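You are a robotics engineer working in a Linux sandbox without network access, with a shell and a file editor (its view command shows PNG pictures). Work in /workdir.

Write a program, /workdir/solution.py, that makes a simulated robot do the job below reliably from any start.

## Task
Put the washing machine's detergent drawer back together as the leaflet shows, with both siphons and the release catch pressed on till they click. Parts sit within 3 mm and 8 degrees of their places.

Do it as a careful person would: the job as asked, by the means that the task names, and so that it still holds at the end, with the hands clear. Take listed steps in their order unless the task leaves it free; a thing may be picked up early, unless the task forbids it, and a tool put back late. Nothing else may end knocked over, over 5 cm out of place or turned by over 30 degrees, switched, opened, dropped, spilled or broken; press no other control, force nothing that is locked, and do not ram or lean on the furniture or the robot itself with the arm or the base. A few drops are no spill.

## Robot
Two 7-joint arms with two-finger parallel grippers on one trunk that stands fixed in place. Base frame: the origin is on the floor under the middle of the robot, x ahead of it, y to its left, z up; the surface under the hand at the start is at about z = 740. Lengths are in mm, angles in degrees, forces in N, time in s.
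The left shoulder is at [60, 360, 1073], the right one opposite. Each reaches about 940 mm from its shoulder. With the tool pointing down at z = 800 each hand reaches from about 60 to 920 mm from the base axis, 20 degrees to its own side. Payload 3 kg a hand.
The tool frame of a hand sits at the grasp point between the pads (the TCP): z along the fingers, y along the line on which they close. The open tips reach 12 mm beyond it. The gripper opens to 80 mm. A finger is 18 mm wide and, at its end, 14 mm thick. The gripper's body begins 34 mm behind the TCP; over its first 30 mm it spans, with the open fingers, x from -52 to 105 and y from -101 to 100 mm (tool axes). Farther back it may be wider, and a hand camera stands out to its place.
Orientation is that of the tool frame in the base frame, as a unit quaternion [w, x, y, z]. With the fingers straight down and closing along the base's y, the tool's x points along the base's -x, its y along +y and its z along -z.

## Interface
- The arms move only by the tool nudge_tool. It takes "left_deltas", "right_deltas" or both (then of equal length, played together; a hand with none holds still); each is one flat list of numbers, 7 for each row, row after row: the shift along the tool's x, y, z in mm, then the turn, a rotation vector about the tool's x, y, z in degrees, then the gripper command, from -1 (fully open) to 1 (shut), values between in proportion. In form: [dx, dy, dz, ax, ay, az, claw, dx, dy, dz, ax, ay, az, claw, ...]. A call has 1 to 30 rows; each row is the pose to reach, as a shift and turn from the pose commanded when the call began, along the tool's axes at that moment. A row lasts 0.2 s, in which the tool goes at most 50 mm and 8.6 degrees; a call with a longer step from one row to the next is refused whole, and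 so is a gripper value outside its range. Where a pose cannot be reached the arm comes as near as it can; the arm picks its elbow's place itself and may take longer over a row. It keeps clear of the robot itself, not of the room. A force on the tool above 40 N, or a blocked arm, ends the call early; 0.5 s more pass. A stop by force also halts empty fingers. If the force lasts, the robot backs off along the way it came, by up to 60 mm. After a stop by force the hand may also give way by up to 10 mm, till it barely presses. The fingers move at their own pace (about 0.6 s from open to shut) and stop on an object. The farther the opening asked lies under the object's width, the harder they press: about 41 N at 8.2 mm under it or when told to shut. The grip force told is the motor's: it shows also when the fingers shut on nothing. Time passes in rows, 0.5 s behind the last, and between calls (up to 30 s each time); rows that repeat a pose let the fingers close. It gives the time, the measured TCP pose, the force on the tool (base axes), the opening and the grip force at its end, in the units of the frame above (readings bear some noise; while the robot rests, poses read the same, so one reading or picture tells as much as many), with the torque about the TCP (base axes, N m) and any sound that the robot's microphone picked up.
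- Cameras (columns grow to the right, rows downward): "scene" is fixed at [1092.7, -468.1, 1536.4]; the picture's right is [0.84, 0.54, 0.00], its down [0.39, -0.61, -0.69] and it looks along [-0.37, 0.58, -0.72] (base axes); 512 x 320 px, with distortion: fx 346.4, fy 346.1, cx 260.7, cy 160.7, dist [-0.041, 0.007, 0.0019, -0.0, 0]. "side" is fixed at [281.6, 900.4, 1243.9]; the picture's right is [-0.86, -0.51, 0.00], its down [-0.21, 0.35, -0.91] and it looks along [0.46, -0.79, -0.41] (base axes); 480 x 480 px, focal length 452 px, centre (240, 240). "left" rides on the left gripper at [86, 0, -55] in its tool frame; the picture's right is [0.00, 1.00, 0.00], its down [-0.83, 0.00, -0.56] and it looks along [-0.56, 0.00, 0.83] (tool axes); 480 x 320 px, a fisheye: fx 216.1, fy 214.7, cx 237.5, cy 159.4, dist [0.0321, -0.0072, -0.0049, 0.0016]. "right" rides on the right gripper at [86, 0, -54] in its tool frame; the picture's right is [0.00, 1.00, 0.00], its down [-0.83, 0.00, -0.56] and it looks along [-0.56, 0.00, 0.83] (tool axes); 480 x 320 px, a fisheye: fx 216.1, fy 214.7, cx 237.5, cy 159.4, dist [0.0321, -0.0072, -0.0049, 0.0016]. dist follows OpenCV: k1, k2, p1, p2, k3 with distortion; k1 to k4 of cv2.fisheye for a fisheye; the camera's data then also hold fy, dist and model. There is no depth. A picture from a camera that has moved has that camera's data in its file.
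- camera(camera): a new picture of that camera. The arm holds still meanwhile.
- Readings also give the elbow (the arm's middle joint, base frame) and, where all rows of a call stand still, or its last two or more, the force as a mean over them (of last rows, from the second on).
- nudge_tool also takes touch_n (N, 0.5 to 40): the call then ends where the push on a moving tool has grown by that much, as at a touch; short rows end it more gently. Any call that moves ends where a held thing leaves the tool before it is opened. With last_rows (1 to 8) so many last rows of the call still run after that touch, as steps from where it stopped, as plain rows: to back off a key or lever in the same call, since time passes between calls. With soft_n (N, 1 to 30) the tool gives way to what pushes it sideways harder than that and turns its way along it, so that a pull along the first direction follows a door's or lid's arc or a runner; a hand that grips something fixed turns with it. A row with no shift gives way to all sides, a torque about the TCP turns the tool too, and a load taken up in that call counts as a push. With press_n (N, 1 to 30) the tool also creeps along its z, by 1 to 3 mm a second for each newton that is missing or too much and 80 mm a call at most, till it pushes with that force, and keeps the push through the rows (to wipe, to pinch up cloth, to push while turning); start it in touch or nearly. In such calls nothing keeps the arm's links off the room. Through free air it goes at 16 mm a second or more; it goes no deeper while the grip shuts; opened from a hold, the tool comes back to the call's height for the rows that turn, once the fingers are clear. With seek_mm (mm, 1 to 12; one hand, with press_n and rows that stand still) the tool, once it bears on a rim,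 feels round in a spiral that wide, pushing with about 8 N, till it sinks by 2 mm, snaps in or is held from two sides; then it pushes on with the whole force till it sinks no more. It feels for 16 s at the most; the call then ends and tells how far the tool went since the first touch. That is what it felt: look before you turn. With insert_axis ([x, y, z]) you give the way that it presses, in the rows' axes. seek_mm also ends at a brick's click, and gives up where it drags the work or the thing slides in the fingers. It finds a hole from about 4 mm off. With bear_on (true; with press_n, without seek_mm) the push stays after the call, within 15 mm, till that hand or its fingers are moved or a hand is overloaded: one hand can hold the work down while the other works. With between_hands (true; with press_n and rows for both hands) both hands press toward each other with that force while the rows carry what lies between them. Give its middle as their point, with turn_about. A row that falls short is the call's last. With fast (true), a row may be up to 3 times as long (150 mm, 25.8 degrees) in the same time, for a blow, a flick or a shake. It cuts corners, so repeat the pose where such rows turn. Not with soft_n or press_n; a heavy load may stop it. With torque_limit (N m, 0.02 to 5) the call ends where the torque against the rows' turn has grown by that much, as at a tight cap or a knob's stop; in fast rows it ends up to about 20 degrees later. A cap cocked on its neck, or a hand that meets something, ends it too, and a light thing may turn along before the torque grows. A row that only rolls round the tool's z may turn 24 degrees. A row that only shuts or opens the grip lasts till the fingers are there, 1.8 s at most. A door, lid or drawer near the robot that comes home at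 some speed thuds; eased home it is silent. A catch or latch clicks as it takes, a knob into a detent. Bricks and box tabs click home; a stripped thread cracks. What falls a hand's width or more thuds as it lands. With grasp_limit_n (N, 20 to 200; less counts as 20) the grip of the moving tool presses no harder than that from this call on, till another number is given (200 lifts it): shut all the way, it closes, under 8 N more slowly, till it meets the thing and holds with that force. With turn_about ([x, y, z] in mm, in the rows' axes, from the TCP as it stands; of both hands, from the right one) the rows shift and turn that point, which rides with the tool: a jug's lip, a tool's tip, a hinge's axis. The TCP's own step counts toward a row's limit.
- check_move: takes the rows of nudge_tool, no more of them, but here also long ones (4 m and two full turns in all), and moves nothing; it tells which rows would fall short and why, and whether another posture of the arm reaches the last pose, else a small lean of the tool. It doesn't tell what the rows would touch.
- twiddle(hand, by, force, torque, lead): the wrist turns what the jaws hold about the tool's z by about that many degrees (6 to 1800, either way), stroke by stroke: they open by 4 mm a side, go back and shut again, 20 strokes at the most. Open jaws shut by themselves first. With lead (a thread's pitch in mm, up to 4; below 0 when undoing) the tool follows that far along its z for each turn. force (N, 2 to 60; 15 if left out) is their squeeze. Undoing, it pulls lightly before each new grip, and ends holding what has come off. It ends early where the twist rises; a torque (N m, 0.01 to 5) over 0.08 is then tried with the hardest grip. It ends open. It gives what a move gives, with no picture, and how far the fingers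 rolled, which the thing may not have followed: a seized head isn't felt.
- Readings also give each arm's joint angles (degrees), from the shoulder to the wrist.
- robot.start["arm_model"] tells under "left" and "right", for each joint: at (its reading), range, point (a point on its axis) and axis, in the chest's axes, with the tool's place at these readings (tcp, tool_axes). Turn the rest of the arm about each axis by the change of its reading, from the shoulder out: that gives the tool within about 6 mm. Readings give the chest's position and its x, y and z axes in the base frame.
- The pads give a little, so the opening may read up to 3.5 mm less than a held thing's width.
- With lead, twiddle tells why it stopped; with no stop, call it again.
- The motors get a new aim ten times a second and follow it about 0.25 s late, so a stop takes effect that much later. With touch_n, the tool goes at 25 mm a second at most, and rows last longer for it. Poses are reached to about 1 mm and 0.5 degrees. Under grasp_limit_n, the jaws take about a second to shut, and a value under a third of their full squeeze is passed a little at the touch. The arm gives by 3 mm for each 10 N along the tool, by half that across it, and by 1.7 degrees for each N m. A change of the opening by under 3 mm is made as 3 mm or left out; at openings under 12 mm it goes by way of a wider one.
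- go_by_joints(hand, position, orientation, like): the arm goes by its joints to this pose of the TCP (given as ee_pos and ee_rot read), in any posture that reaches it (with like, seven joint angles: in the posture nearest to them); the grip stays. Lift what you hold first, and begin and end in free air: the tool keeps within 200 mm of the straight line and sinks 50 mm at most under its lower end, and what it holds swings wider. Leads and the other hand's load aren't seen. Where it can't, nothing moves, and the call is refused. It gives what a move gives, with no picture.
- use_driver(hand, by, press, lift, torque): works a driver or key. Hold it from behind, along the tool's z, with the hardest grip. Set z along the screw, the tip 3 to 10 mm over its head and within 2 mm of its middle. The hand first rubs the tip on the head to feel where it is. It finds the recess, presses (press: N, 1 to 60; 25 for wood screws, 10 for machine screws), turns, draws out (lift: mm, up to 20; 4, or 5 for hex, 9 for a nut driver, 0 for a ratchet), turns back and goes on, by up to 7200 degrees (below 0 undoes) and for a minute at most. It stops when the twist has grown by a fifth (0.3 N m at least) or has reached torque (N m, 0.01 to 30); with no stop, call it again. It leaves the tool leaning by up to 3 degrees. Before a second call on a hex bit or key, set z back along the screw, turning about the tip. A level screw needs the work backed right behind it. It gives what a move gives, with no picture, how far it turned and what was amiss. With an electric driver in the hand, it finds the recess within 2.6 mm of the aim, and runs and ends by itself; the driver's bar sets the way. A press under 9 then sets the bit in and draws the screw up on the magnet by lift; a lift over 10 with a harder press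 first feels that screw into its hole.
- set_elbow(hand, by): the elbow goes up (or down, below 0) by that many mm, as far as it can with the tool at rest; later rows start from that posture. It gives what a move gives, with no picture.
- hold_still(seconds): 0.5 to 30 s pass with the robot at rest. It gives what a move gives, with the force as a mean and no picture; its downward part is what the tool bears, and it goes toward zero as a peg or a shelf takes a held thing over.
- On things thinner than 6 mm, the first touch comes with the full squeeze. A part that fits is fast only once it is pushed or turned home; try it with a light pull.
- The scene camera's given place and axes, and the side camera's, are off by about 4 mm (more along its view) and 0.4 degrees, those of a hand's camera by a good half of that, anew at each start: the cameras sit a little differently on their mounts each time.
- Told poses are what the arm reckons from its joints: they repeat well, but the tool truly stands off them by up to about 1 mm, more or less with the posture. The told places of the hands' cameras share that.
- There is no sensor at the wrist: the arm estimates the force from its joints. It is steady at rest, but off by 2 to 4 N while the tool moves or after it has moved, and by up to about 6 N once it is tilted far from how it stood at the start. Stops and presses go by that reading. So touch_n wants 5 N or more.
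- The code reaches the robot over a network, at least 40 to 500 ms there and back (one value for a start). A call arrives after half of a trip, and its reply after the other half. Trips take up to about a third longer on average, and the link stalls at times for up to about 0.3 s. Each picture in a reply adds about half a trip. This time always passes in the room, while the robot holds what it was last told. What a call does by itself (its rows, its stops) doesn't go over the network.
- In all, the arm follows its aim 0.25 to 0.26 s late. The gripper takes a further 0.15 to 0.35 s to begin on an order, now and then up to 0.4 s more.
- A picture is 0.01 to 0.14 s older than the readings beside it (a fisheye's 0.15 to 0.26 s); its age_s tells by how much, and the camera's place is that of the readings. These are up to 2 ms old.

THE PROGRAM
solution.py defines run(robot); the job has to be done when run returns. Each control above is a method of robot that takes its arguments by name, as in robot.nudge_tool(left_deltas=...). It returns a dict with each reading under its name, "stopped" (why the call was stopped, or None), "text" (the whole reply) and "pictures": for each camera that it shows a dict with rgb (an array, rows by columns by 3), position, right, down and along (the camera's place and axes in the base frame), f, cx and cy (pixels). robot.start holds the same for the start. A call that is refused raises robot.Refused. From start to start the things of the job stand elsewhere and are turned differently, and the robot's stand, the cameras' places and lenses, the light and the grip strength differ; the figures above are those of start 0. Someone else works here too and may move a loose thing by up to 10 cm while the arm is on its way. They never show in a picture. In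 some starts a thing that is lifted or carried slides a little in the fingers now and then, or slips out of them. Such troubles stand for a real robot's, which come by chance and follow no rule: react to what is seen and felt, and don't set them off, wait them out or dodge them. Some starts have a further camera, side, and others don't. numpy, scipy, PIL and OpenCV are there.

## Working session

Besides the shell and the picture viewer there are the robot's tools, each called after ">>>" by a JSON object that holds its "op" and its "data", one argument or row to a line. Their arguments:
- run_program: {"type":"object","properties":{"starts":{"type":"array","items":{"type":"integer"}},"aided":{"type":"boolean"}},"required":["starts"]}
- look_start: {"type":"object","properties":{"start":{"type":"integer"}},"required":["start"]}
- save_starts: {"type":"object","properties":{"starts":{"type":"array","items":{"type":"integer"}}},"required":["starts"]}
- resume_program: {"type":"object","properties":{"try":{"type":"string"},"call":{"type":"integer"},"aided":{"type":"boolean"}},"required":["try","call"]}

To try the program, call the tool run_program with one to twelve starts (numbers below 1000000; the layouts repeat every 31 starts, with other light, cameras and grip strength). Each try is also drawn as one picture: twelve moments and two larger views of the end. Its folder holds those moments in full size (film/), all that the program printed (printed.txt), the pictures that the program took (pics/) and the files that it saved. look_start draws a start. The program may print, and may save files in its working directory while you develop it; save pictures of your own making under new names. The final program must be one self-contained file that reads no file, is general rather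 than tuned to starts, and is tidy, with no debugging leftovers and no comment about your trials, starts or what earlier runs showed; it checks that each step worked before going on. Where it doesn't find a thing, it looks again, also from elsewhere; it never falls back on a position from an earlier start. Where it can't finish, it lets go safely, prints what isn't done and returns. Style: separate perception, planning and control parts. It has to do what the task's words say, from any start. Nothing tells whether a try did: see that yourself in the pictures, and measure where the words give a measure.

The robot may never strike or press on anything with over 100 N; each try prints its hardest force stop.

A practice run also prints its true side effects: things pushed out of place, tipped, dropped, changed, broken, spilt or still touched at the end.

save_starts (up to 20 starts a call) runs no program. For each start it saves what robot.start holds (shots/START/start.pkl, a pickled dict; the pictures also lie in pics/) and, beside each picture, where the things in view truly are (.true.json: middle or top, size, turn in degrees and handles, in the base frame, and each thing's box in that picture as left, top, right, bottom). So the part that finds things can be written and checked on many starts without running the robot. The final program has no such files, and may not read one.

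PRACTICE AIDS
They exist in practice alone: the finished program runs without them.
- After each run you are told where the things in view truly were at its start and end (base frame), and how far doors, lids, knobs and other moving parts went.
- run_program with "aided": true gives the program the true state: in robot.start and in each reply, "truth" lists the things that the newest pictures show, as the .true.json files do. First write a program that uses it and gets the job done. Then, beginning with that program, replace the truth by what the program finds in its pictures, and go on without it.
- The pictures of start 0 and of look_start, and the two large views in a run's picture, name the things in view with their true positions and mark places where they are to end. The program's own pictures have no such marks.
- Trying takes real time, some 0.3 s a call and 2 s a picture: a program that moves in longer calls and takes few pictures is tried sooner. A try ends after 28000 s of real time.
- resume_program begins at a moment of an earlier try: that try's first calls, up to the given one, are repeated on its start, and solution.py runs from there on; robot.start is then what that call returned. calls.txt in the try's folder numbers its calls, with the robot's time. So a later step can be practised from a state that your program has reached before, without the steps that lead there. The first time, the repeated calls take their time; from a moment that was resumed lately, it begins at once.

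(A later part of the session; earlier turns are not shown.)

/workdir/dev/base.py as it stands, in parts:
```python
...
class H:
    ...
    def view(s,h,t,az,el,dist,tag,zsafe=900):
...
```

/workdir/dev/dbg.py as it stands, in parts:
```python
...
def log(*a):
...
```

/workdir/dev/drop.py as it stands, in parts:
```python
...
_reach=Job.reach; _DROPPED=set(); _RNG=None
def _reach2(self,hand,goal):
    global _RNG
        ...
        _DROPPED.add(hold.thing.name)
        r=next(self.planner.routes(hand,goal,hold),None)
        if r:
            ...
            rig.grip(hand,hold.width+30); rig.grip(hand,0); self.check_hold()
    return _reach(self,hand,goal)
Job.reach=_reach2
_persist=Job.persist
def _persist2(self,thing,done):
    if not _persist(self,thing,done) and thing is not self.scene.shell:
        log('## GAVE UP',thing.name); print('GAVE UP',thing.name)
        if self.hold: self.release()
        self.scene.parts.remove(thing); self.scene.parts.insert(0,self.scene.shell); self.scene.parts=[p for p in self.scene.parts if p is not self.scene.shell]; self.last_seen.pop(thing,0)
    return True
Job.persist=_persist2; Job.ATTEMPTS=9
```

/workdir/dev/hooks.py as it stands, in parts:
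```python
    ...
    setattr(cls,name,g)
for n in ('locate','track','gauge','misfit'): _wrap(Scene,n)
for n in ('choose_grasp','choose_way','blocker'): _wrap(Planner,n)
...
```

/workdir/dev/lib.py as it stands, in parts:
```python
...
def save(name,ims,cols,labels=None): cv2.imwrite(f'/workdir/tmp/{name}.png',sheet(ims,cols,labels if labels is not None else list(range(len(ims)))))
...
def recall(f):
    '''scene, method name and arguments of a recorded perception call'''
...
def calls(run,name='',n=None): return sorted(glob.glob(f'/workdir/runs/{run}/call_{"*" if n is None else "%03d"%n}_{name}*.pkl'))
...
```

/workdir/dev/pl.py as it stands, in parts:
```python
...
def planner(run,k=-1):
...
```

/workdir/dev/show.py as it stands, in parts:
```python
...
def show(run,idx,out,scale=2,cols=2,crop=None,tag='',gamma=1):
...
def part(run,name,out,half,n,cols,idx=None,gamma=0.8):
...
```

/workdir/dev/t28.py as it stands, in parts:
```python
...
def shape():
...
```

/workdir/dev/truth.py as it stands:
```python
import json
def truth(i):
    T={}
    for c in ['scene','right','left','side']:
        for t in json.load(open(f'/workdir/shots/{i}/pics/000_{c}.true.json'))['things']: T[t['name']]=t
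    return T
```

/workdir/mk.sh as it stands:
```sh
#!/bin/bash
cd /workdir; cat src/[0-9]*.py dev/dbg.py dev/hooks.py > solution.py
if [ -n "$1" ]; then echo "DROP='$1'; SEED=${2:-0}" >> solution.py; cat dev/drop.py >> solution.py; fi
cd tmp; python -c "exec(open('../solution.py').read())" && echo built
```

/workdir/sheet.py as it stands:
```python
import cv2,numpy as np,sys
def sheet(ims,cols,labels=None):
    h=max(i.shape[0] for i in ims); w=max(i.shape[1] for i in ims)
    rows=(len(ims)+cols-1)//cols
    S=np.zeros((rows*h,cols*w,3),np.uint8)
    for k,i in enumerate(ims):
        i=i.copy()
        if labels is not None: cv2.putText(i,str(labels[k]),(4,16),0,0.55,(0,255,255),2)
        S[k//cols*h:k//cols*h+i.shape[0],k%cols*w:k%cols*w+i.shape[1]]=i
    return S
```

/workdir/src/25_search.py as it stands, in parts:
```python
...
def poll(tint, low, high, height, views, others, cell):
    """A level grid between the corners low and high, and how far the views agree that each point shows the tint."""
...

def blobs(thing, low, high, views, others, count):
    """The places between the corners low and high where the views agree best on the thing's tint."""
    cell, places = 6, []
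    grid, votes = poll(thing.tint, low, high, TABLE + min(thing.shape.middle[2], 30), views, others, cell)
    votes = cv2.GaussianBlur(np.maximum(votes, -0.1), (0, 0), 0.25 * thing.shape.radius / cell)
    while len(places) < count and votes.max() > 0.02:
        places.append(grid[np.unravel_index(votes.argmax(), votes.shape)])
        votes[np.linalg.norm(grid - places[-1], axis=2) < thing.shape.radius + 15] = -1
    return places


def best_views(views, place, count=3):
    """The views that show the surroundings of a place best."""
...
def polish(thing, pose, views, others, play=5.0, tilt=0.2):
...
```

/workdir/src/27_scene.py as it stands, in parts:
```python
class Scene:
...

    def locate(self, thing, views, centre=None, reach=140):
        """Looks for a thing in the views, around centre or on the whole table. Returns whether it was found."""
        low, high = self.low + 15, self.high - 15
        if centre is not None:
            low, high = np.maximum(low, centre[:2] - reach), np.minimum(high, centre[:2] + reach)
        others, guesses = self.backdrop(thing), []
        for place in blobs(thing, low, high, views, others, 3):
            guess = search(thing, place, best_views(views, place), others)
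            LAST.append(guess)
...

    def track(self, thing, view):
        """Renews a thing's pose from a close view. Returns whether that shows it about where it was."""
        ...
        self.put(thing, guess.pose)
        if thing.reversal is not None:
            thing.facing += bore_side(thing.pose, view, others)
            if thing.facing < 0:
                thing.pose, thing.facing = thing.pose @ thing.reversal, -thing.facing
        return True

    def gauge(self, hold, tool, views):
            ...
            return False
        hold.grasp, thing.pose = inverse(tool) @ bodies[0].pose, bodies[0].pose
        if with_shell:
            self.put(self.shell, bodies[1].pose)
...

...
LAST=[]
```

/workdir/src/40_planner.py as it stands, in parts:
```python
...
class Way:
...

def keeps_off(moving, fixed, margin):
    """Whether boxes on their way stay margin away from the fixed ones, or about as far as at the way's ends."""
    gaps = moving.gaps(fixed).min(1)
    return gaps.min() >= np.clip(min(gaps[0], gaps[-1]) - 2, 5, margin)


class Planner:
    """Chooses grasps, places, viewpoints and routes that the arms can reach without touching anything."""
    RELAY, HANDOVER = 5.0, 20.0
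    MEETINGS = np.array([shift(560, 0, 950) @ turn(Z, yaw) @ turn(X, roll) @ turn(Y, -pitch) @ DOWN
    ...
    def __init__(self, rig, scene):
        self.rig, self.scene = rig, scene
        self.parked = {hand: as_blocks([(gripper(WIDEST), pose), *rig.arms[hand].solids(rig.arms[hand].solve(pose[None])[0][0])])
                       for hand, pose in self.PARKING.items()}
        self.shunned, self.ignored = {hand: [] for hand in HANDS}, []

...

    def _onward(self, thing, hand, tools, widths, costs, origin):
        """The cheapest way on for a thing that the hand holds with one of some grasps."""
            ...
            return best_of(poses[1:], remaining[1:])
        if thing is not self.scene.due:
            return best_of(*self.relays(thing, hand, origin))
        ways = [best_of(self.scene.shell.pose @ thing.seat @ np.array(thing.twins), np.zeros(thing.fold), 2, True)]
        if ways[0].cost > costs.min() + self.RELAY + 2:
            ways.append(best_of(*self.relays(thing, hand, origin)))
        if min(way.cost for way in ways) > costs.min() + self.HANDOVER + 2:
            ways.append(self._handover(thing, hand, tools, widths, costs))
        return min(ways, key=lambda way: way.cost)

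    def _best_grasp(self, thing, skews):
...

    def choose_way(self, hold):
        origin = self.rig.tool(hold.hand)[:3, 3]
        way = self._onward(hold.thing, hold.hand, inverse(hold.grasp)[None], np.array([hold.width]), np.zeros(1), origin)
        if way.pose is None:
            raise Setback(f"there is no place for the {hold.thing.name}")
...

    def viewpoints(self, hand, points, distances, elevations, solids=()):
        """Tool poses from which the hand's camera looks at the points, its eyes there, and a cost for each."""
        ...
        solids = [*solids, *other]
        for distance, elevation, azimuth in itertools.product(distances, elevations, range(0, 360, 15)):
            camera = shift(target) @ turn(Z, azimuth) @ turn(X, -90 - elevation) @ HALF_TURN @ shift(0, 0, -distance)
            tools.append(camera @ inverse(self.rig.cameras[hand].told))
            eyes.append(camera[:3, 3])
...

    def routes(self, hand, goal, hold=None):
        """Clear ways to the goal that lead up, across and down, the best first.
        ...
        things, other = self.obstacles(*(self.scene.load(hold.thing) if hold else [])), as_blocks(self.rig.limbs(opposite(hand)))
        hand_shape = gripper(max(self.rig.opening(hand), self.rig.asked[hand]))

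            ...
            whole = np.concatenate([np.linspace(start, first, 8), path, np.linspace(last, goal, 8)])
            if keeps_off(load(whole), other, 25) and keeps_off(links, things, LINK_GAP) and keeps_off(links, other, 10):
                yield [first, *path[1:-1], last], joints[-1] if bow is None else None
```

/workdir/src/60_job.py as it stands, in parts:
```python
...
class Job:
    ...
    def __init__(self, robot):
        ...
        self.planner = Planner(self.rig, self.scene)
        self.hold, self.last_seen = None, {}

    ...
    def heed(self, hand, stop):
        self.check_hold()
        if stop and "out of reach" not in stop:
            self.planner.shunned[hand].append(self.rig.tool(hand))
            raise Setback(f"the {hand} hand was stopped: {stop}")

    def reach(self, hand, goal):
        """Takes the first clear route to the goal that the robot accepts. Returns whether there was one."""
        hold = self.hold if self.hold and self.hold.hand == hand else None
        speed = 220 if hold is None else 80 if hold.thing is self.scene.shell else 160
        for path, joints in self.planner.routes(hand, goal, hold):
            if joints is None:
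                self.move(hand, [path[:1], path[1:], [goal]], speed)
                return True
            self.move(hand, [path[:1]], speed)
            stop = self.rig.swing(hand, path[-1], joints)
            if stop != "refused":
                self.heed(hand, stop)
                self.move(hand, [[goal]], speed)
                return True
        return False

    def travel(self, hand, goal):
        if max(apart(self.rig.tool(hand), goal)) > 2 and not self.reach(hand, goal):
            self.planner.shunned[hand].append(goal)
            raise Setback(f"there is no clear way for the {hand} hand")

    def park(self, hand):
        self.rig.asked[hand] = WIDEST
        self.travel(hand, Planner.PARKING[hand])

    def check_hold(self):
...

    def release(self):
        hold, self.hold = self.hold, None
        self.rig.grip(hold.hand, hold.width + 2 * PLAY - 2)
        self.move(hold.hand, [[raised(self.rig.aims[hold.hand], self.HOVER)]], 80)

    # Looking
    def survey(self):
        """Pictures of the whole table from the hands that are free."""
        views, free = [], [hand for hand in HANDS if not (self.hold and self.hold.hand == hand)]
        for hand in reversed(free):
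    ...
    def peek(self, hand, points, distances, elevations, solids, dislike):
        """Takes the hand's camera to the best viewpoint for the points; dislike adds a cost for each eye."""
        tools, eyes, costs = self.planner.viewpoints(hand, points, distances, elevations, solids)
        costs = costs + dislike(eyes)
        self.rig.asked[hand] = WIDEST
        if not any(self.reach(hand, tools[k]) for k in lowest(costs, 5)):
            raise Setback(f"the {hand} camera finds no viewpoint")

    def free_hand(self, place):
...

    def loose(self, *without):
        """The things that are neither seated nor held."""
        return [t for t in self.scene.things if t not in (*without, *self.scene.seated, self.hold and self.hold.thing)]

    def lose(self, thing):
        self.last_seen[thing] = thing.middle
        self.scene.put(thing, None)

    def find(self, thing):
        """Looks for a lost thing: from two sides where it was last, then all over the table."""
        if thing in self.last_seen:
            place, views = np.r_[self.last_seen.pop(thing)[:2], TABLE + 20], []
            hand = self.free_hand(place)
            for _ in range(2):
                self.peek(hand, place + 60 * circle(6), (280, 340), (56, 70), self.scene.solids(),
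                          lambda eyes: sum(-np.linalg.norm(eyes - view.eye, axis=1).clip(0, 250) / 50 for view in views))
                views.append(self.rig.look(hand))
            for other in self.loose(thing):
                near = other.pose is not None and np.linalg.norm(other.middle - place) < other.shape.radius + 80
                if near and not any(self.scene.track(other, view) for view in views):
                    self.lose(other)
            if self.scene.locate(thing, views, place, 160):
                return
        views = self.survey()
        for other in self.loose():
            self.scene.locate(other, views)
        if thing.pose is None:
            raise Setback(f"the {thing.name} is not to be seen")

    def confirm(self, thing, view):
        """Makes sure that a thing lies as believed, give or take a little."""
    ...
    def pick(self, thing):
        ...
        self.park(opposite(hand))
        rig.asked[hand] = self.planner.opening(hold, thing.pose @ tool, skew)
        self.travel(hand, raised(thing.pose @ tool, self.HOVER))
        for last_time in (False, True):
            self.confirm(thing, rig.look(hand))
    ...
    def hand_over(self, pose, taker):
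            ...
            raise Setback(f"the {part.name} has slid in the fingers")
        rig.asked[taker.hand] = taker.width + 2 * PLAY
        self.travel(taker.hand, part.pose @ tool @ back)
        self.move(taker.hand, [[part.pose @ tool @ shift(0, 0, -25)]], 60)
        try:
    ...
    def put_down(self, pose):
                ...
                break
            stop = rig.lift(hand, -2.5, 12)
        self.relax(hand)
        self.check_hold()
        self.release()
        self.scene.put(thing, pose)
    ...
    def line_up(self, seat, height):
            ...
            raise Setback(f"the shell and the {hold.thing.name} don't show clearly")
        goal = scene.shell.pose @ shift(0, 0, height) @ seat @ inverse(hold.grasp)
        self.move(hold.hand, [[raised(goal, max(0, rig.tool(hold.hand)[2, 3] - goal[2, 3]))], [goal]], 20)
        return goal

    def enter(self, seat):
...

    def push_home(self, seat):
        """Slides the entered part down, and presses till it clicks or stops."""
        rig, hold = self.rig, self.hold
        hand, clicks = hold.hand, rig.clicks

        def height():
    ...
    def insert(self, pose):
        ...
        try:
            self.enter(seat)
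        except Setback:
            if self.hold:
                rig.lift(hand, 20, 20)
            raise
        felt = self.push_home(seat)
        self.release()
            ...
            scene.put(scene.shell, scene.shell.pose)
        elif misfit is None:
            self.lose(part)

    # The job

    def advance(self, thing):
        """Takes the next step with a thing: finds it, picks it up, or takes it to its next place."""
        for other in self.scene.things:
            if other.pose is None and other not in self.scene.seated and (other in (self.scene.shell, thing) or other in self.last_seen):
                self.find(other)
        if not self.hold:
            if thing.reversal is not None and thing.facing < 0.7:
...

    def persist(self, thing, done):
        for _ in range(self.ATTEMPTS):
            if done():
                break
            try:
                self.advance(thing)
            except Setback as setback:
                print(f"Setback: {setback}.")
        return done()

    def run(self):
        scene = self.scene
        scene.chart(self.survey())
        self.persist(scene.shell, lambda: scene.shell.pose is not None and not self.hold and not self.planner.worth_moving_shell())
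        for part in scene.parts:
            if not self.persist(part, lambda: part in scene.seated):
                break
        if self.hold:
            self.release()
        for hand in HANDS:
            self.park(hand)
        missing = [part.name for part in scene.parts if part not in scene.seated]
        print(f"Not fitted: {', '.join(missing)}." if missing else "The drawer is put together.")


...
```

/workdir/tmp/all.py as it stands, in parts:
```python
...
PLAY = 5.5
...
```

```bash
cd /workdir && python - <<'EOF'
def sub(p,*pairs):
    s=open(p).read()
    for a,b in pairs:
        assert s.count(a)==1,(p,a,s.count(a))
        s=s.replace(a,b)
    open(p,'w').write(s)
open('dev/sub.py','w').write('''def sub(p,*pairs):
    p='/workdir/src/'+p if '/' not in p else p
    s=open(p).read()
    for a,b in pairs:
        assert s.count(a)==1,(p,a,s.count(a))
        s=s.replace(a,b)
    open(p,'w').write(s)
''')
sub('src/25_search.py',
('''def blobs(thing, low, high, views, others, count):
    """The places between the corners low and high where the views agree best on the thing's tint."""
    cell, places = 6, []
    grid, votes = poll(thing.tint, low, high, TABLE + min(thing.shape.middle[2], 30), views, others, cell)
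    votes = cv2.GaussianBlur(np.maximum(votes, -0.1), (0, 0), 0.25 * thing.shape.radius / cell)
    while len(places) < count and votes.max() > 0.02:
        places.append(grid[np.unravel_index(votes.argmax(), votes.shape)])
        votes[np.linalg.norm(grid - places[-1], axis=2) < thing.shape.radius + 15] = -1
    return places
''','''def blobs(thing, low, high, heights, views, others):
    """A few places between the corners low and high, at those heights, where the views agree best on the thing's tint."""
    cell, places = 6, []
    grids, votes = zip(*(poll(thing.tint, low, high, TABLE + height, views, others, cell) for height in heights))
    grids = np.array(grids)
    votes = np.array([cv2.GaussianBlur(np.maximum(level, -0.1), (0, 0), 0.25 * thing.shape.radius / cell) for level in votes])
    while len(places) < 3 and votes.max() > 0.02:
        places.append(grids[np.unravel_index(votes.argmax(), votes.shape)])
        votes[np.linalg.norm((grids - places[-1])[..., :2], axis=3) < thing.shape.radius + 15] = -1
    return places
'''))
sub('src/27_scene.py',
('''    def locate(self, thing, views, centre=None, reach=140):
        """Looks for a thing in the views, around centre or on the whole table. Returns whether it was found."""
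        low, high = self.low + 15, self.high - 15
        if centre is not None:
            low, high = np.maximum(low, centre[:2] - reach), np.minimum(high, centre[:2] + reach)
        others, guesses = self.backdrop(thing), []
        for place in blobs(thing, low, high, views, others, 3):
''','''    def sightings(self, thing, views, centre=None, reach=170, heights=(8, 22, 36, 50)):
        """Where the views may show a thing, around centre or on the whole table."""
        low, high = self.low + 15, self.high - 15
        if centre is not None:
            low, high = np.maximum(low, centre[:2] - reach), np.minimum(high, centre[:2] + reach)
        return blobs(thing, low, high, heights, views, self.backdrop(thing))

    def locate(self, thing, views, centre=None):
        """Looks for a thing that rests on the table in one of its usual ways. Returns whether it was found."""
        others, guesses = self.backdrop(thing), []
        for place in self.sightings(thing, views, centre, heights=[min(thing.shape.middle[2], 30)]):
'''),
('''    def track(self, thing, view):''','''    def scrutinise(self, part, views, place):
        """Looks for a part that may lie in any way in close views of a place. Returns whether it was found."""
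        others, solids = self.backdrop(part), self.solids(part)
        place, *_ = *self.sightings(part, views, place, 40), place
        usual = search(part, place, views, others)
        guesses = [guess for guess in (usual, *search_askew(part, place, views, others)) if guess and guess.sound]
        merits = [guess.merit * (1.3 if guess is usual else 1) / (1 + (overlap(part, guess.pose, solids) / 4) ** 2) for guess in guesses]
        LAST.extend([usual, *(guesses[k] for k in np.argsort(merits)[::-1][:3])])
        if guesses:
            part.pose, part.facing = guesses[np.argmax(merits)].pose, 0.0
            self._orient(part, views, others)
        return bool(guesses)

    def doubts(self, thing, views):
        """Whether the views have a thing's place in sight, and don't show it there."""
        others, points = self.backdrop(thing), apply(thing.pose, thing.shape.corners)
        views = [view for view in best_views(views, thing.middle) if view.sees(points, others, 0).mean() > 0.4]
        if not views or np.linalg.norm(views[0].eye - thing.middle) > 420:
            return False
        guess = polish(thing, thing.pose, views, others, play=1.5)
        LAST.append(guess)
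        return not guess.sound

    @staticmethod
    def _orient(thing, views, others):
        """Weighs which way round a reversible thing is, and reverses its pose if need be."""
        if thing.reversal is not None:
            thing.facing = min(thing.facing + sum(bore_side(thing.pose, view, others) for view in views), 1.5)
            if thing.facing < 0:
                thing.pose, thing.facing = thing.pose @ thing.reversal, -thing.facing

    def track(self, thing, view):'''),
('''        if thing.reversal is not None:
            thing.facing += bore_side(thing.pose, view, others)
            if thing.facing < 0:
                thing.pose, thing.facing = thing.pose @ thing.reversal, -thing.facing
        return True
''','''        self._orient(thing, [view], others)
        return True
'''),
('''        hold.grasp, thing.pose = inverse(tool) @ bodies[0].pose, bodies[0].pose
''','''        thing.pose = bodies[0].pose
        self._orient(thing, views, around)
        hold.grasp = inverse(tool) @ thing.pose
'''))
sub('src/40_planner.py',
('''def keeps_off(moving, fixed, margin):
    """Whether boxes on their way stay margin away from the fixed ones, or about as far as at the way's ends."""
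    gaps = moving.gaps(fixed).min(1)
    return gaps.min() >= np.clip(min(gaps[0], gaps[-1]) - 2, 5, margin)
''','''def keeps_off(moving, fixed, margin, least=5.0):
    """Whether boxes on their way stay margin away from the fixed ones, or about as far as at the way's ends."""
    gaps = moving.gaps(fixed).min(1)
    return gaps.min() >= np.clip(min(gaps[0], gaps[-1]) - 2, least, margin)
'''),
('RELAY, HANDOVER = 5.0, 20.0','RELAY, HANDOVER, TOPPLE = 5.0, 20.0, 45.0'),
('''        self.parked = {hand: as_blocks([(gripper(WIDEST), pose), *rig.arms[hand].solids(rig.arms[hand].solve(pose[None])[0][0])])
                       for hand, pose in self.PARKING.items()}
''','''        self.parked = {}
        for hand, pose in self.PARKING.items():
            arm = rig.arms[hand]
            self.parked[hand] = as_blocks([(gripper(WIDEST), pose), (gripper(WIDEST), raised(pose, -140)),
                                           *arm.solids(arm.solve(pose[None])[0][0])])
'''),
('''    def _onward(self, thing, hand, tools, widths, costs, origin):''','''    def _topple(self, part, hand, tools, widths, costs, origin):
        """The cheapest way to set a part on the table just as it is held, and let it come to rest as it will."""
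        spots, merits = self.spots(part, hand, origin)
        angles, obstacles, way = range(0, 360, 30), self.obstacles(part), Way()
        for k in lowest(costs, 12):
            held = DOWN @ inverse(tools[k])
            height = max(-apply(held, part.shape.corners)[:, 2].min(), 15)
            placed = np.array([shift(spot + height * Z) @ turn(Z, angle) @ DOWN for spot in spots for angle in angles])
            totals = self.strain(hand, placed, widths[k], obstacles) + np.repeat(merits, len(angles)) + costs[k] + self.TOPPLE
            if totals.min() < way.cost:
                way = Way(totals.min(), k, placed[totals.argmin()] @ inverse(tools[k]))
        return way

    def _onward(self, thing, hand, tools, widths, costs, origin, aside=False):'''),
('''        if thing is not self.scene.due:
            return best_of(*self.relays(thing, hand, origin))
        ways = [best_of(self.scene.shell.pose @ thing.seat @ np.array(thing.twins), np.zeros(thing.fold), 2, True)]
        if ways[0].cost > costs.min() + self.RELAY + 2:
            ways.append(best_of(*self.relays(thing, hand, origin)))
        if min(way.cost for way in ways) > costs.min() + self.HANDOVER + 2:
            ways.append(self._handover(thing, hand, tools, widths, costs))
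        return min(ways, key=lambda way: way.cost)
''','''        due = thing is self.scene.due and not aside
        seats = self.scene.shell.pose @ thing.seat @ np.array(thing.twins)
        ways = [best_of(seats, np.zeros(thing.fold), 2, True) if due else Way()]

        def dearer_than(extra):
            return min(way.cost for way in ways) > costs.min() + extra + 2
        if dearer_than(self.RELAY):
            ways.append(best_of(*self.relays(thing, hand, origin)))
        if due and dearer_than(self.HANDOVER):
            ways.append(self._handover(thing, hand, tools, widths, costs))
        if dearer_than(self.TOPPLE):
            ways.append(self._topple(thing, hand, tools, widths, costs, origin))
        return min(ways, key=lambda way: way.cost)
'''),
('''    def choose_way(self, hold):
        origin = self.rig.tool(hold.hand)[:3, 3]
        way = self._onward(hold.thing, hold.hand, inverse(hold.grasp)[None], np.array([hold.width]), np.zeros(1), origin)
''','''    def choose_way(self, hold, aside=False):
        """Where a held thing goes next; aside keeps to the table."""
        origin = self.rig.tool(hold.hand)[:3, 3]
        way = self._onward(hold.thing, hold.hand, inverse(hold.grasp)[None], np.array([hold.width]), np.zeros(1), origin, aside)
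'''),
('''    def viewpoints(self, hand, points, distances, elevations, solids=()):''','''    def retreat(self, hand, length):
        """The pose to which the empty hand backs off with most room: upward, along its fingers, or in between."""
        tool, obstacles = self.rig.tool(hand), self.obstacles()
        ways = unit([Z, Z - tool[:3, 2], -tool[:3, 2], -tool[:3, 2] - 0.25 * Z])
        paths = np.array([[shift(share * length * way) @ tool for share in (0.1, 0.2, 0.4, 0.7, 1)] for way in ways])
        rooms = [gripper(self.rig.asked[hand]).blocks(path).gaps(obstacles, 2.5).min(1).clip(max=2.5).sum() for path in paths]
        return paths[np.argmax(rooms - 0.2 * np.arange(len(ways))), -1]

    def viewpoints(self, hand, points, distances, elevations, rolls, solids):'''),
('''        for distance, elevation, azimuth in itertools.product(distances, elevations, range(0, 360, 15)):
            camera = shift(target) @ turn(Z, azimuth) @ turn(X, -90 - elevation) @ HALF_TURN @ shift(0, 0, -distance)
''','''        for distance, elevation, roll, azimuth in itertools.product(distances, elevations, rolls, range(0, 360, 15)):
            camera = shift(target) @ turn(Z, azimuth) @ turn(X, -90 - elevation) @ turn(Z, 180 + roll) @ shift(0, 0, -distance)
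'''),
('''    def routes(self, hand, goal, hold=None):''','''    def routes(self, hand, goal, opening, hold=None):'''),
('gripper(max(self.rig.opening(hand), self.rig.asked[hand]))','gripper(max(self.rig.opening(hand), opening))'),
('''            if keeps_off(load(whole), other, 25) and keeps_off(links, things, LINK_GAP) and keeps_off(links, other, 10):''',
'''            if keeps_off(load(whole), other, 25, 0) and keeps_off(links, things, LINK_GAP) and keeps_off(links, other, 10, -10):'''))
sub('src/60_job.py',
('''    def reach(self, hand, goal):
        """Takes the first clear route to the goal that the robot accepts. Returns whether there was one."""
        hold = self.hold if self.hold and self.hold.hand == hand else None
        speed = 220 if hold is None else 80 if hold.thing is self.scene.shell else 160
        for path, joints in self.planner.routes(hand, goal, hold):
            if joints is None:
                self.move(hand, [path[:1], path[1:], [goal]], speed)
                return True
            self.move(hand, [path[:1]], speed)
            stop = self.rig.swing(hand, path[-1], joints)
            if stop != "refused":
                self.heed(hand, stop)
                self.move(hand, [[goal]], speed)
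                return True
        return False

    def travel(self, hand, goal):
        if max(apart(self.rig.tool(hand), goal)) > 2 and not self.reach(hand, goal):
            self.planner.shunned[hand].append(goal)
            raise Setback(f"there is no clear way for the {hand} hand")

    def park(self, hand):
        self.rig.asked[hand] = WIDEST
        self.travel(hand, Planner.PARKING[hand])
''','''    def holds(self, hand):
        return self.hold is not None and self.hold.hand == hand

    def reach(self, hand, goal, opening=WIDEST):
        """Takes the first clear route to the goal that the robot accepts; empty fingers go to the opening on the way.

        Returns whether there was such a route."""
        rig, hold = self.rig, self.hold if self.holds(hand) else None
        opening, speed = (opening, 220) if hold is None else (0, 80 if hold.thing is self.scene.shell else 160)
        if max(apart(rig.tool(hand), goal)) < 2 and opening == rig.asked[hand]:
            return True
        for path, joints in self.planner.routes(hand, goal, opening, hold):
            if max(apart(rig.tool(hand), path[0])) > 2:
                self.move(hand, [path[:1]], speed)
            if opening != rig.asked[hand]:
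                rig.grip(hand, opening)
            if joints is None:
                self.move(hand, [path[1:], [goal]], speed)
                return True
            stop = rig.swing(hand, path[-1], joints)
            if stop != "refused":
                self.heed(hand, stop)
                self.move(hand, [[goal]], speed)
                return True
        return False

    def travel(self, hand, goal, opening=WIDEST):
        """Goes to the goal; if there is no way, it tries again with the other hand out of the way."""
        if self.reach(hand, goal, opening):
            return
        if not self.holds(opposite(hand)):
            self.reach(opposite(hand), Planner.PARKING[opposite(hand)])
        if not self.holds(hand) and self.rig.tool(hand)[2, 3] < TABLE + 200:
            self.move(hand, [[self.planner.retreat(hand, self.HOVER)]], 80)
        if not self.reach(hand, goal, opening):
            self.planner.shunned[hand].append(goal)
            raise Setback(f"there is no clear way for the {hand} hand")

    def park(self, hand):
        self.travel(hand, Planner.PARKING[hand])
'''),
('''    def release(self):
        hold, self.hold = self.hold, None
        self.rig.grip(hold.hand, hold.width + 2 * PLAY - 2)
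        self.move(hold.hand, [[raised(self.rig.aims[hold.hand], self.HOVER)]], 80)
''','''    def release(self):
        hold, self.hold = self.hold, None
        self.rig.grip(hold.hand, hold.width + 2 * PLAY - 2)
        self.move(hold.hand, [[self.planner.retreat(hold.hand, self.HOVER)]], 80)
'''),
('''[hand for hand in HANDS if not (self.hold and self.hold.hand == hand)]''','''[hand for hand in HANDS if not self.holds(hand)]'''),
('''        tools, eyes, costs = self.planner.viewpoints(hand, points, distances, elevations, solids)
        costs = costs + dislike(eyes)
        self.rig.asked[hand] = WIDEST
        if not any(self.reach(hand, tools[k]) for k in lowest(costs, 5)):
            raise Setback(f"the {hand} camera finds no viewpoint")
''','''        remote = (distances[0] + 50, distances[-1] + 50, distances[-1] + 150), (30, 45, 60, 75), (0, -35, 35)
        for options in ((distances, elevations, (0,)), remote):
            tools, eyes, costs = self.planner.viewpoints(hand, points, *options, solids)
            if any(self.reach(hand, tools[k]) for k in lowest(costs + dislike(eyes), 8)):
                return
        raise Setback(f"the {hand} camera finds no viewpoint")

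    def look_around(self, place, radius, distances, elevations, count):
        """Pictures of a place from different sides."""
        hand, views = self.free_hand(place), []
        for _ in range(count):
            self.peek(hand, place + radius * circle(6), distances, elevations, self.scene.solids(),
                      lambda eyes: sum(7 * (unit(eyes - place) @ unit(view.eye - place)).clip(0) ** 6 for view in views))
            views.append(self.rig.look(hand))
        return views
'''),
('''    def loose(self, *without):
        """The things that are neither seated nor held."""
        return [t for t in self.scene.things if t not in (*without, *self.scene.seated, self.hold and self.hold.thing)]

''',''),
('''        if thing in self.last_seen:
            place, views = np.r_[self.last_seen.pop(thing)[:2], TABLE + 20], []
            hand = self.free_hand(place)
            for _ in range(2):
                self.peek(hand, place + 60 * circle(6), (280, 340), (56, 70), self.scene.solids(),
                          lambda eyes: sum(-np.linalg.norm(eyes - view.eye, axis=1).clip(0, 250) / 50 for view in views))
                views.append(self.rig.look(hand))
            for other in self.loose(thing):
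                near = other.pose is not None and np.linalg.norm(other.middle - place) < other.shape.radius + 80
                if near and not any(self.scene.track(other, view) for view in views):
                    self.lose(other)
            if self.scene.locate(thing, views, place, 160):
                return
        views = self.survey()
        for other in self.loose():
            self.scene.locate(other, views)
        if thing.pose is None:
            raise Setback(f"the {thing.name} is not to be seen")
''','''        if thing in self.last_seen:
            place = np.r_[self.last_seen.pop(thing)[:2], TABLE + 20]
            if self.recognise(thing, self.look_around(place, 60, (280, 340), (56, 70), 2), place):
                return
        if not self.recognise(thing, self.survey()):
            raise Setback(f"the {thing.name} is not to be seen")

    def recognise(self, thing, views, centre=None):
        """Finds a thing in the views, or by a closer look at what they show. Returns whether it was found."""
        scene = self.scene
        for other in scene.things:
            loose = other not in (*scene.seated, self.hold and self.hold.thing) and other.pose is not None
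            if loose and scene.doubts(other, views) and not scene.locate(other, views, other.middle):
                self.lose(other)
        if thing not in scene.parts:
            return scene.locate(thing, views, centre)
        distances = thing.shape.radius + np.array([145, 185, 235])
        return any(scene.scrutinise(thing, self.look_around(place, 12, distances, (42, 56, 70), 3), place)
                   for place in scene.sightings(thing, views, centre))
'''),
('''        rig.asked[hand] = self.planner.opening(hold, thing.pose @ tool, skew)
        self.travel(hand, raised(thing.pose @ tool, self.HOVER))
''','''        self.travel(hand, raised(thing.pose @ tool, self.HOVER), self.planner.opening(hold, thing.pose @ tool, skew))
'''),
('''        rig.asked[taker.hand] = taker.width + 2 * PLAY
        self.travel(taker.hand, part.pose @ tool @ back)
''','''        self.travel(taker.hand, part.pose @ tool @ back, taker.width + 2 * PLAY)
'''),
('''        self.check_hold()
        self.release()
        self.scene.put(thing, pose)
''','''        self.check_hold()
        self.scene.put(thing, pose)
        self.release()
'''),
('''        goal = scene.shell.pose @ shift(0, 0, height) @ seat @ inverse(hold.grasp)
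''','''        goal = scene.shell.pose @ shift(0, 0, height) @ seat @ inverse(hold.grasp)
        if apart(rig.tool(hold.hand), goal)[1] > 20:
            raise Setback(f"the {hold.thing.name} is not in the fingers as it seemed")
'''),
('''    def push_home(self, seat):
        """Slides the entered part down, and presses till it clicks or stops."""
        rig, hold = self.rig, self.hold
        hand, clicks = hold.hand, rig.clicks
''','''    def push_home(self, seat, clicks):
        """Slides the entered part down, and presses till it stops, or till more clicks than so many have been heard."""
        rig, hold = self.rig, self.hold
        hand, idle = hold.hand, rig.force(hold.hand)[2]
'''),
('''            stop = rig.lift(hand, -2.5, 12)
        self.relax(hand)
        self.check_hold()
        LAST''','''            stop = rig.lift(hand, -2.5, 12) or rig.force(hand)[2] - min(idle, 0) > 31
        self.relax(hand)
        self.check_hold()
        LAST'''),
('''        try:
            self.enter(seat)
''','''        clicks = rig.clicks
        try:
            self.enter(seat)
'''),
('felt = self.push_home(seat)','felt = self.push_home(seat, clicks)'),
('''        elif misfit is None:
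            self.lose(part)
''','''        elif misfit is None:
            self.lose(part)
        self.park(opposite(hand))
'''))
EOF
sed -i "s/for n in ('locate','track','gauge','misfit')/for n in ('locate','track','gauge','misfit','scrutinise','doubts','sightings')/" dev/hooks.py
sed -i 's/def _reach2(self,hand,goal):/def _reach2(self,hand,goal,opening=WIDEST):/; s/routes(hand,goal,hold)/routes(hand,goal,0,hold)/; s/return _reach(self,hand,goal)/return _reach(self,hand,goal,opening)/' dev/drop.py
grep -n "self.loose\|def run" -A0 src/*.py; ./mk.sh; cat dev/drops.py dev/mock.py | head -90
```

```text
src/60_job.py:363:    def run(self):
--
src/60_job.py:378:def run(robot):
built
"""where the dropped parts truly came to rest, and what locate made of it"""
exec(open('/workdir/dev/lib.py').read())
import re
for pat in sys.argv[1:]:
  for f in sorted(glob.glob(f'/workdir/runs/{pat}*/log.txt')):
    run=f.split('/')[-2]; L=open(f).read().split('\n')
    for i,l in enumerate(L):
        m=re.match(r'!! SETBACK the (.*) slipped',l)
        if not m: continue
        name=m[1]; loc=next((x for x in L[i:] if x.startswith(f'-- locate ({name}')),None)
        if not loc: print(run,name,'no locate'); continue
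        ns=[int(x) for x in re.findall(r'v(\d+)',loc.split('->')[0])]; T={}
        for n in ns: T.update({t['name']:t for t in pickle.load(open(f'/workdir/runs/{run}/snap_{n:03d}_.pkl','rb'))['truth']})
        t=T.get(NAMES[name]); own='inj' if any('## DROP' in x for x in L[i-8:i]) else 'REAL'
        on=[]
        for o in ('detergent drawer shell','slotted block'):
            if t and o in T:
                s,B,_=tpose(T[o]); p=apply(inverse(B),t['centre'])-s.middle
                if (np.abs(p[:2])<s.size[:2]/2+15).all(): on.append(o[-5:]+str(p[:2].round()))
        e=re.search(r'err (\[.*?\])',loc); bad=not e or np.abs(np.array(e[1][1:-1].split(),float)).max()>3
        print(run[-2:],own,name,ns[0],t and (t['centre'],t['tilt']),*on,('BAD '+str(e and e[1])) if bad else 'ok',re.findall(r'<\S+ c\S+ (e\S+)>',loc))
exec(open('/workdir/dev/lib.py').read())
import time
NAMES={'shell':'detergent drawer shell','blue siphon':'blue siphon','green siphon':'green siphon','cover':'siphon cover','release catch':'release catch','sieve':'fluff sieve','gate':'liquid gate','basket':'tab basket','front panel':'front panel','block':'slotted block'}
class Fake:
    def __init__(s,i): s.start=pickle.load(open(f'/workdir/shots/{i}/start.pkl','rb'))
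def setup(i):
    rig=Rig(Fake(i)); rig.reading=dict(rig.reading); T=truth(i); sc=Scene()
    for th in [sc.shell,sc.block,*sc.parts]:
        if NAMES[th.name] in T: _,B,tail=tpose(T[NAMES[th.name]]); th.pose=B@tail
    if sc.block.pose is None:
        a,b=sc.parts[4].pose,sc.parts[5].pose
        if a is not None and b is not None: sc.block.pose=raised(between(a,b,.5),-6)
    far=max(apply(t.pose,t.shape.corners)[:,0].max() for t in [sc.shell,*sc.parts] if t.pose is not None and abs(t.middle[1])<260)
    sc.leaflet.pose=shift(max(far+40,920),0,TABLE); sc.low,sc.high=np.array([400,-710.]),np.array([1100,710.])
    if os.path.exists(f'/workdir/tmp/room{i}.pkl'): sc.low,sc.high,sc.leaflet.pose=pickle.load(open(f'/workdir/tmp/room{i}.pkl','rb'))
    return rig,sc,Planner(rig,sc)
def put(rig,h,P,o=None):
    q=rig.arms[h].solve(P[None])[0][0]; x,y,z,w=Rotation.from_matrix(P[:3,:3]).as_quat()
    rig.reading.update({h+'_ee_pos':P[:3,3].copy(),h+'_ee_rot':[w,x,y,z],h+'_joint angles':q})
    if o is not None: rig.reading[h+'_opening']=o
    return q
def tilt(P): return np.degrees(np.arccos(np.clip(-P[2,2],-1,1)))
def park(h): return shift(400,430*(1 if h=='left' else -1),1040)@DOWN
def go(pl,h,P,hold=None):
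    pl.rig.asked[h]=pl.rig.opening(h); r=next(pl.routes(h,P,hold),None)
    if r is None: raise Setback('no route '+h)
    top=max(p[2,3] for p in r[0]); return put(pl.rig,h,P),top+(0 if r[1] is None else 0.5)
def sim(i,verbose):
    rig,sc,pl=setup(i); out=[]; t0=time.time()
    for h in HANDS: put(rig,h,park(h))
    for th in [sc.shell,*sc.parts]:
        if th.pose is None: out.append(th.name+'?'); continue
        try:
          for k in range(4):
            t=time.time()
            if th is sc.shell:
                poses,c=pl.shell_places()
                if apart(poses[0],th.pose)[0]<1: out.append('stay'); break
            hold,th.pose=pl.choose_grasp(th); h=hold.hand; G=th.pose@inverse(hold.grasp); P0=th.pose
            put(rig,opposite(h),park(opposite(h)),80); rig.reading[h+'_opening']=hold.width+11
            go(pl,h,raised(G,50)); q=put(rig,h,G,hold.width)
            pose,home=pl.choose_place(hold); S=pose@inverse(hold.grasp)
            q2,top=go(pl,h,raised(S,th.entry+14 if home else 5 if th is sc.shell else 15),hold)
            o=""; sc.put(th,rig.tool(h)@hold.grasp)
            if home:
                tools,eyes,c=pl.viewpoints(opposite(h),apply(raised(pose,th.entry+3),th.shape.corners[:8]),(200,260,340),(25,40,56))
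                k=c.argmin(); o=f'obs {c[k]:.1f} {eyes[k]-pose[:3,3]}'; go(pl,opposite(h),tools[k]); go(pl,opposite(h),park(opposite(h)))
            put(rig,h,S); sc.put(th,pose)
            if home: sc.seated[th]=inverse(sc.shell.pose)@pose
            out.append(f'{th.name[:3]}{h[0].upper()}{tilt(G):.0f}/{tilt(S):.0f}'+('' if home else '~')+(f'({pose[0,3]:.0f},{pose[1,3]:.0f},{heading(pose[:3,0]):.0f} h{top-G[2,3]:.0f})' if th is sc.shell else ''))
            if verbose: print(out[-1],P0[:3,3],'->',pose[:3,3],'w',hold.width,'q',q.round(),q2.round(),'top',round(top,1),o,f'{time.time()-t:.1f}s')
            if home or th is sc.shell: break
        except Setback as e: out.append(f'FAIL {th.name}: {e}')
    print(i,*out,f'{time.time()-t0:.0f}s',flush=True)
if __name__=='__main__':
    for a in sys.argv[2:]: sim(int(a),sys.argv[1]=='v')
```

```bash
cd /workdir && cat > dev/t40.py <<'EOF'
exec(open('/workdir/dev/lib.py').read())
ims=[]
def show(sc,v,c):
    cell=1.5; p=Patch(v,'pale',c,60,cell,[]); grid=level_grid(c,60,cell); px=v.project(grid)[0]
    L=sample(v.lab,px)[...,0]; cov=p.silhouette(SHELL,sc.shell.pose,p.size)>0
    for s,P,t in sc.solids(sc.shell,sc.by['sieve']): cov&=p.silhouette(s,P,p.size)==0
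    cov&=(p.weight>0)&(p.value>0)
    if cov.sum()<50: return
    ref=np.percentile(L[cov],70); im=sample(v.rgb[...,::-1].copy(),px); r=L/ref
    m=np.zeros_like(im); m[cov]=(90,90,90); m[cov&(r<0.7)]=(255,0,0); m[cov&(r<0.6)]=(0,255,0); m[cov&(r<0.5)]=(0,0,255)
    ims.extend([cv2.resize(x,None,fx=1.6,fy=1.6) for x in(im,m)])
for f in calls('016_start85','locate'):
    c=pickle.load(open(f,'rb'))
    if len(c['args'])==4 and c['args'][0][1]=='sieve':
        sc,name,(th,V,*_)=recall(f)
        for v in V: show(sc,v,np.array([490,39,760.]))
        break
for r in range(62,74):
    for f in calls(f'014_start{r}','misfit'):
        if pickle.load(open(f,'rb'))['args'][0][1]=='sieve':
            sc,name,(th,seat,V)=recall(f)
            for v in V[1:]: show(sc,v,apply(sc.shell.pose@seat,(0,0,28)))
for r in range(74,80):
    for f in calls(f'016_start{r}','misfit'):
        if pickle.load(open(f,'rb'))['args'][0][1]=='sieve':
            sc,name,(th,seat,V)=recall(f)
            for v in V[1:]: show(sc,v,apply(sc.shell.pose@seat,(0,0,28)))
save('a',ims,8,['']*len(ims))
EOF
python dev/t40.py
```

```text
(no output)
```

View /workdir/tmp/a.png

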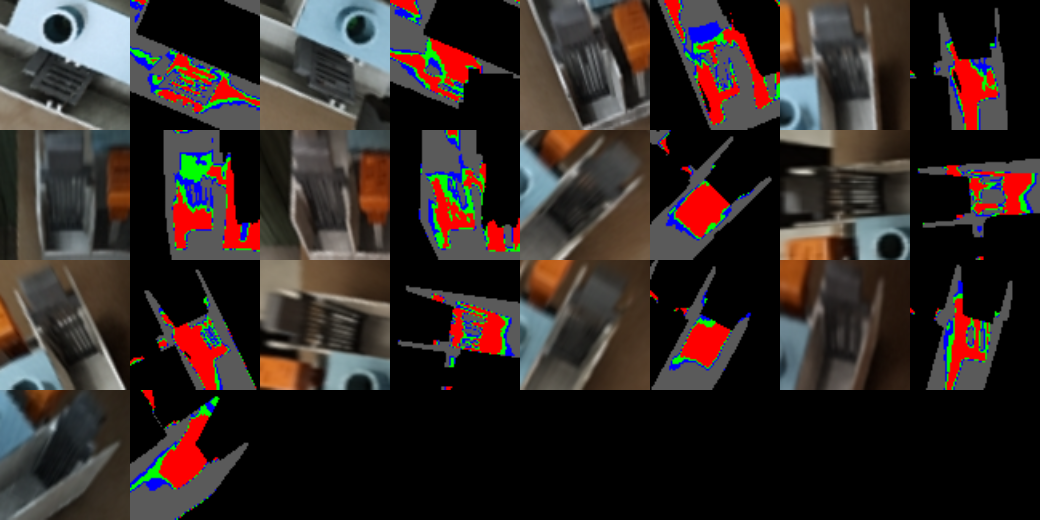

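```bash
cd /workdir && python - <<'EOF'
exec(open('dev/sub.py').read())
sub('60_job.py',
('''        for other in self.scene.things:
            if other.pose is None and other not in self.scene.seated and (other in (self.scene.shell, thing) or other in self.last_seen):
                self.find(other)
''','''        for _ in self.scene.things:
            lost = [other for other in (self.scene.shell, *self.last_seen, thing) if other.pose is None]
            if not lost:
                break
            self.find(lost[0])
'''),
('''    def persist(self, thing, done):
        for _ in range(self.ATTEMPTS):
            if done():
                break
            try:
                self.advance(thing)
            except Setback as setback:
                print(f"Setback: {setback}.")
        return done()
''','''    def withdraw(self):
        """Sets down what is still held and takes both hands away."""
        if self.hold:
            self.put_down(self.planner.choose_way(self.hold, aside=True).pose)
        for hand in HANDS:
            self.park(hand)

    def clear(self):
        return not self.hold and all(apart(self.rig.tool(hand), Planner.PARKING[hand])[0] < 10 for hand in HANDS)

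    def persist(self, step, done, attempts=ATTEMPTS):
        """Repeats a step till it has done its work. Returns whether it has."""
        for _ in range(attempts):
            if done():
                break
            try:
                step()
            except Setback as setback:
                self.trouble = setback
        return done()
'''),
('''        scene.chart(self.survey())
        self.persist(scene.shell, lambda: scene.shell.pose is not None and not self.hold and not self.planner.worth_moving_shell())
        for part in scene.parts:
            if not self.persist(part, lambda: part in scene.seated):
                break
        if self.hold:
            self.release()
        for hand in HANDS:
            self.park(hand)
        missing = [part.name for part in scene.parts if part not in scene.seated]
        print(f"Not fitted: {', '.join(missing)}." if missing else "The drawer is put together.")
''','''        if self.persist(lambda: scene.chart(self.survey()), lambda: scene.leaflet.pose is not None, 3):
            self.persist(lambda: self.advance(scene.shell), self.shell_is_placed, 8)
            for part in scene.parts:
                if not self.persist(lambda: self.advance(part), lambda: part in scene.seated):
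                    break
        missing = ", ".join(part.name for part in scene.parts if part not in scene.seated)
        print(f"Not fitted: {missing}. The last setback: {self.trouble}." if missing else "The drawer is put together.")
        if not self.persist(self.withdraw, self.clear, 4):
            print(f"The hands could not be taken away: {self.trouble}.")
'''),
('''    def withdraw(self):''','''    def shell_is_placed(self):
        return self.scene.shell.pose is not None and not self.hold and not self.planner.worth_moving_shell()

    def withdraw(self):'''),
('self.hold, self.last_seen = None, {}','self.hold, self.last_seen, self.trouble = None, {}, None'),
('''    def lose(self, thing):
        self.last_seen[thing] = thing.middle
        self.scene.put(thing, None)
''','''    def lose(self, thing):
        self.last_seen[thing] = thing.middle
        self.scene.put(thing, None)
'''))
s=open('dev/drop.py').read()
s=s[:s.index('_persist=Job.persist')]+'''_persist=Job.persist
def _persist2(self,step,done,attempts=9):
    thing=self.scene.due
    if _persist(self,step,done,attempts) or attempts!=9: return done()
    log('## GAVE UP',thing.name); print('GAVE UP',thing.name,self.trouble)
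    _persist(self,self.withdraw,self.clear,2)
    self.scene.parts=[p for p in self.scene.parts if p is not thing]; self.last_seen.pop(thing,0)
    return True
Job.persist=_persist2
'''
open('dev/drop.py','w').write(s)
EOF
./mk.sh "blue siphon,green siphon,cover,release catch,sieve,gate,basket,front panel" 1
```

```text
built
```

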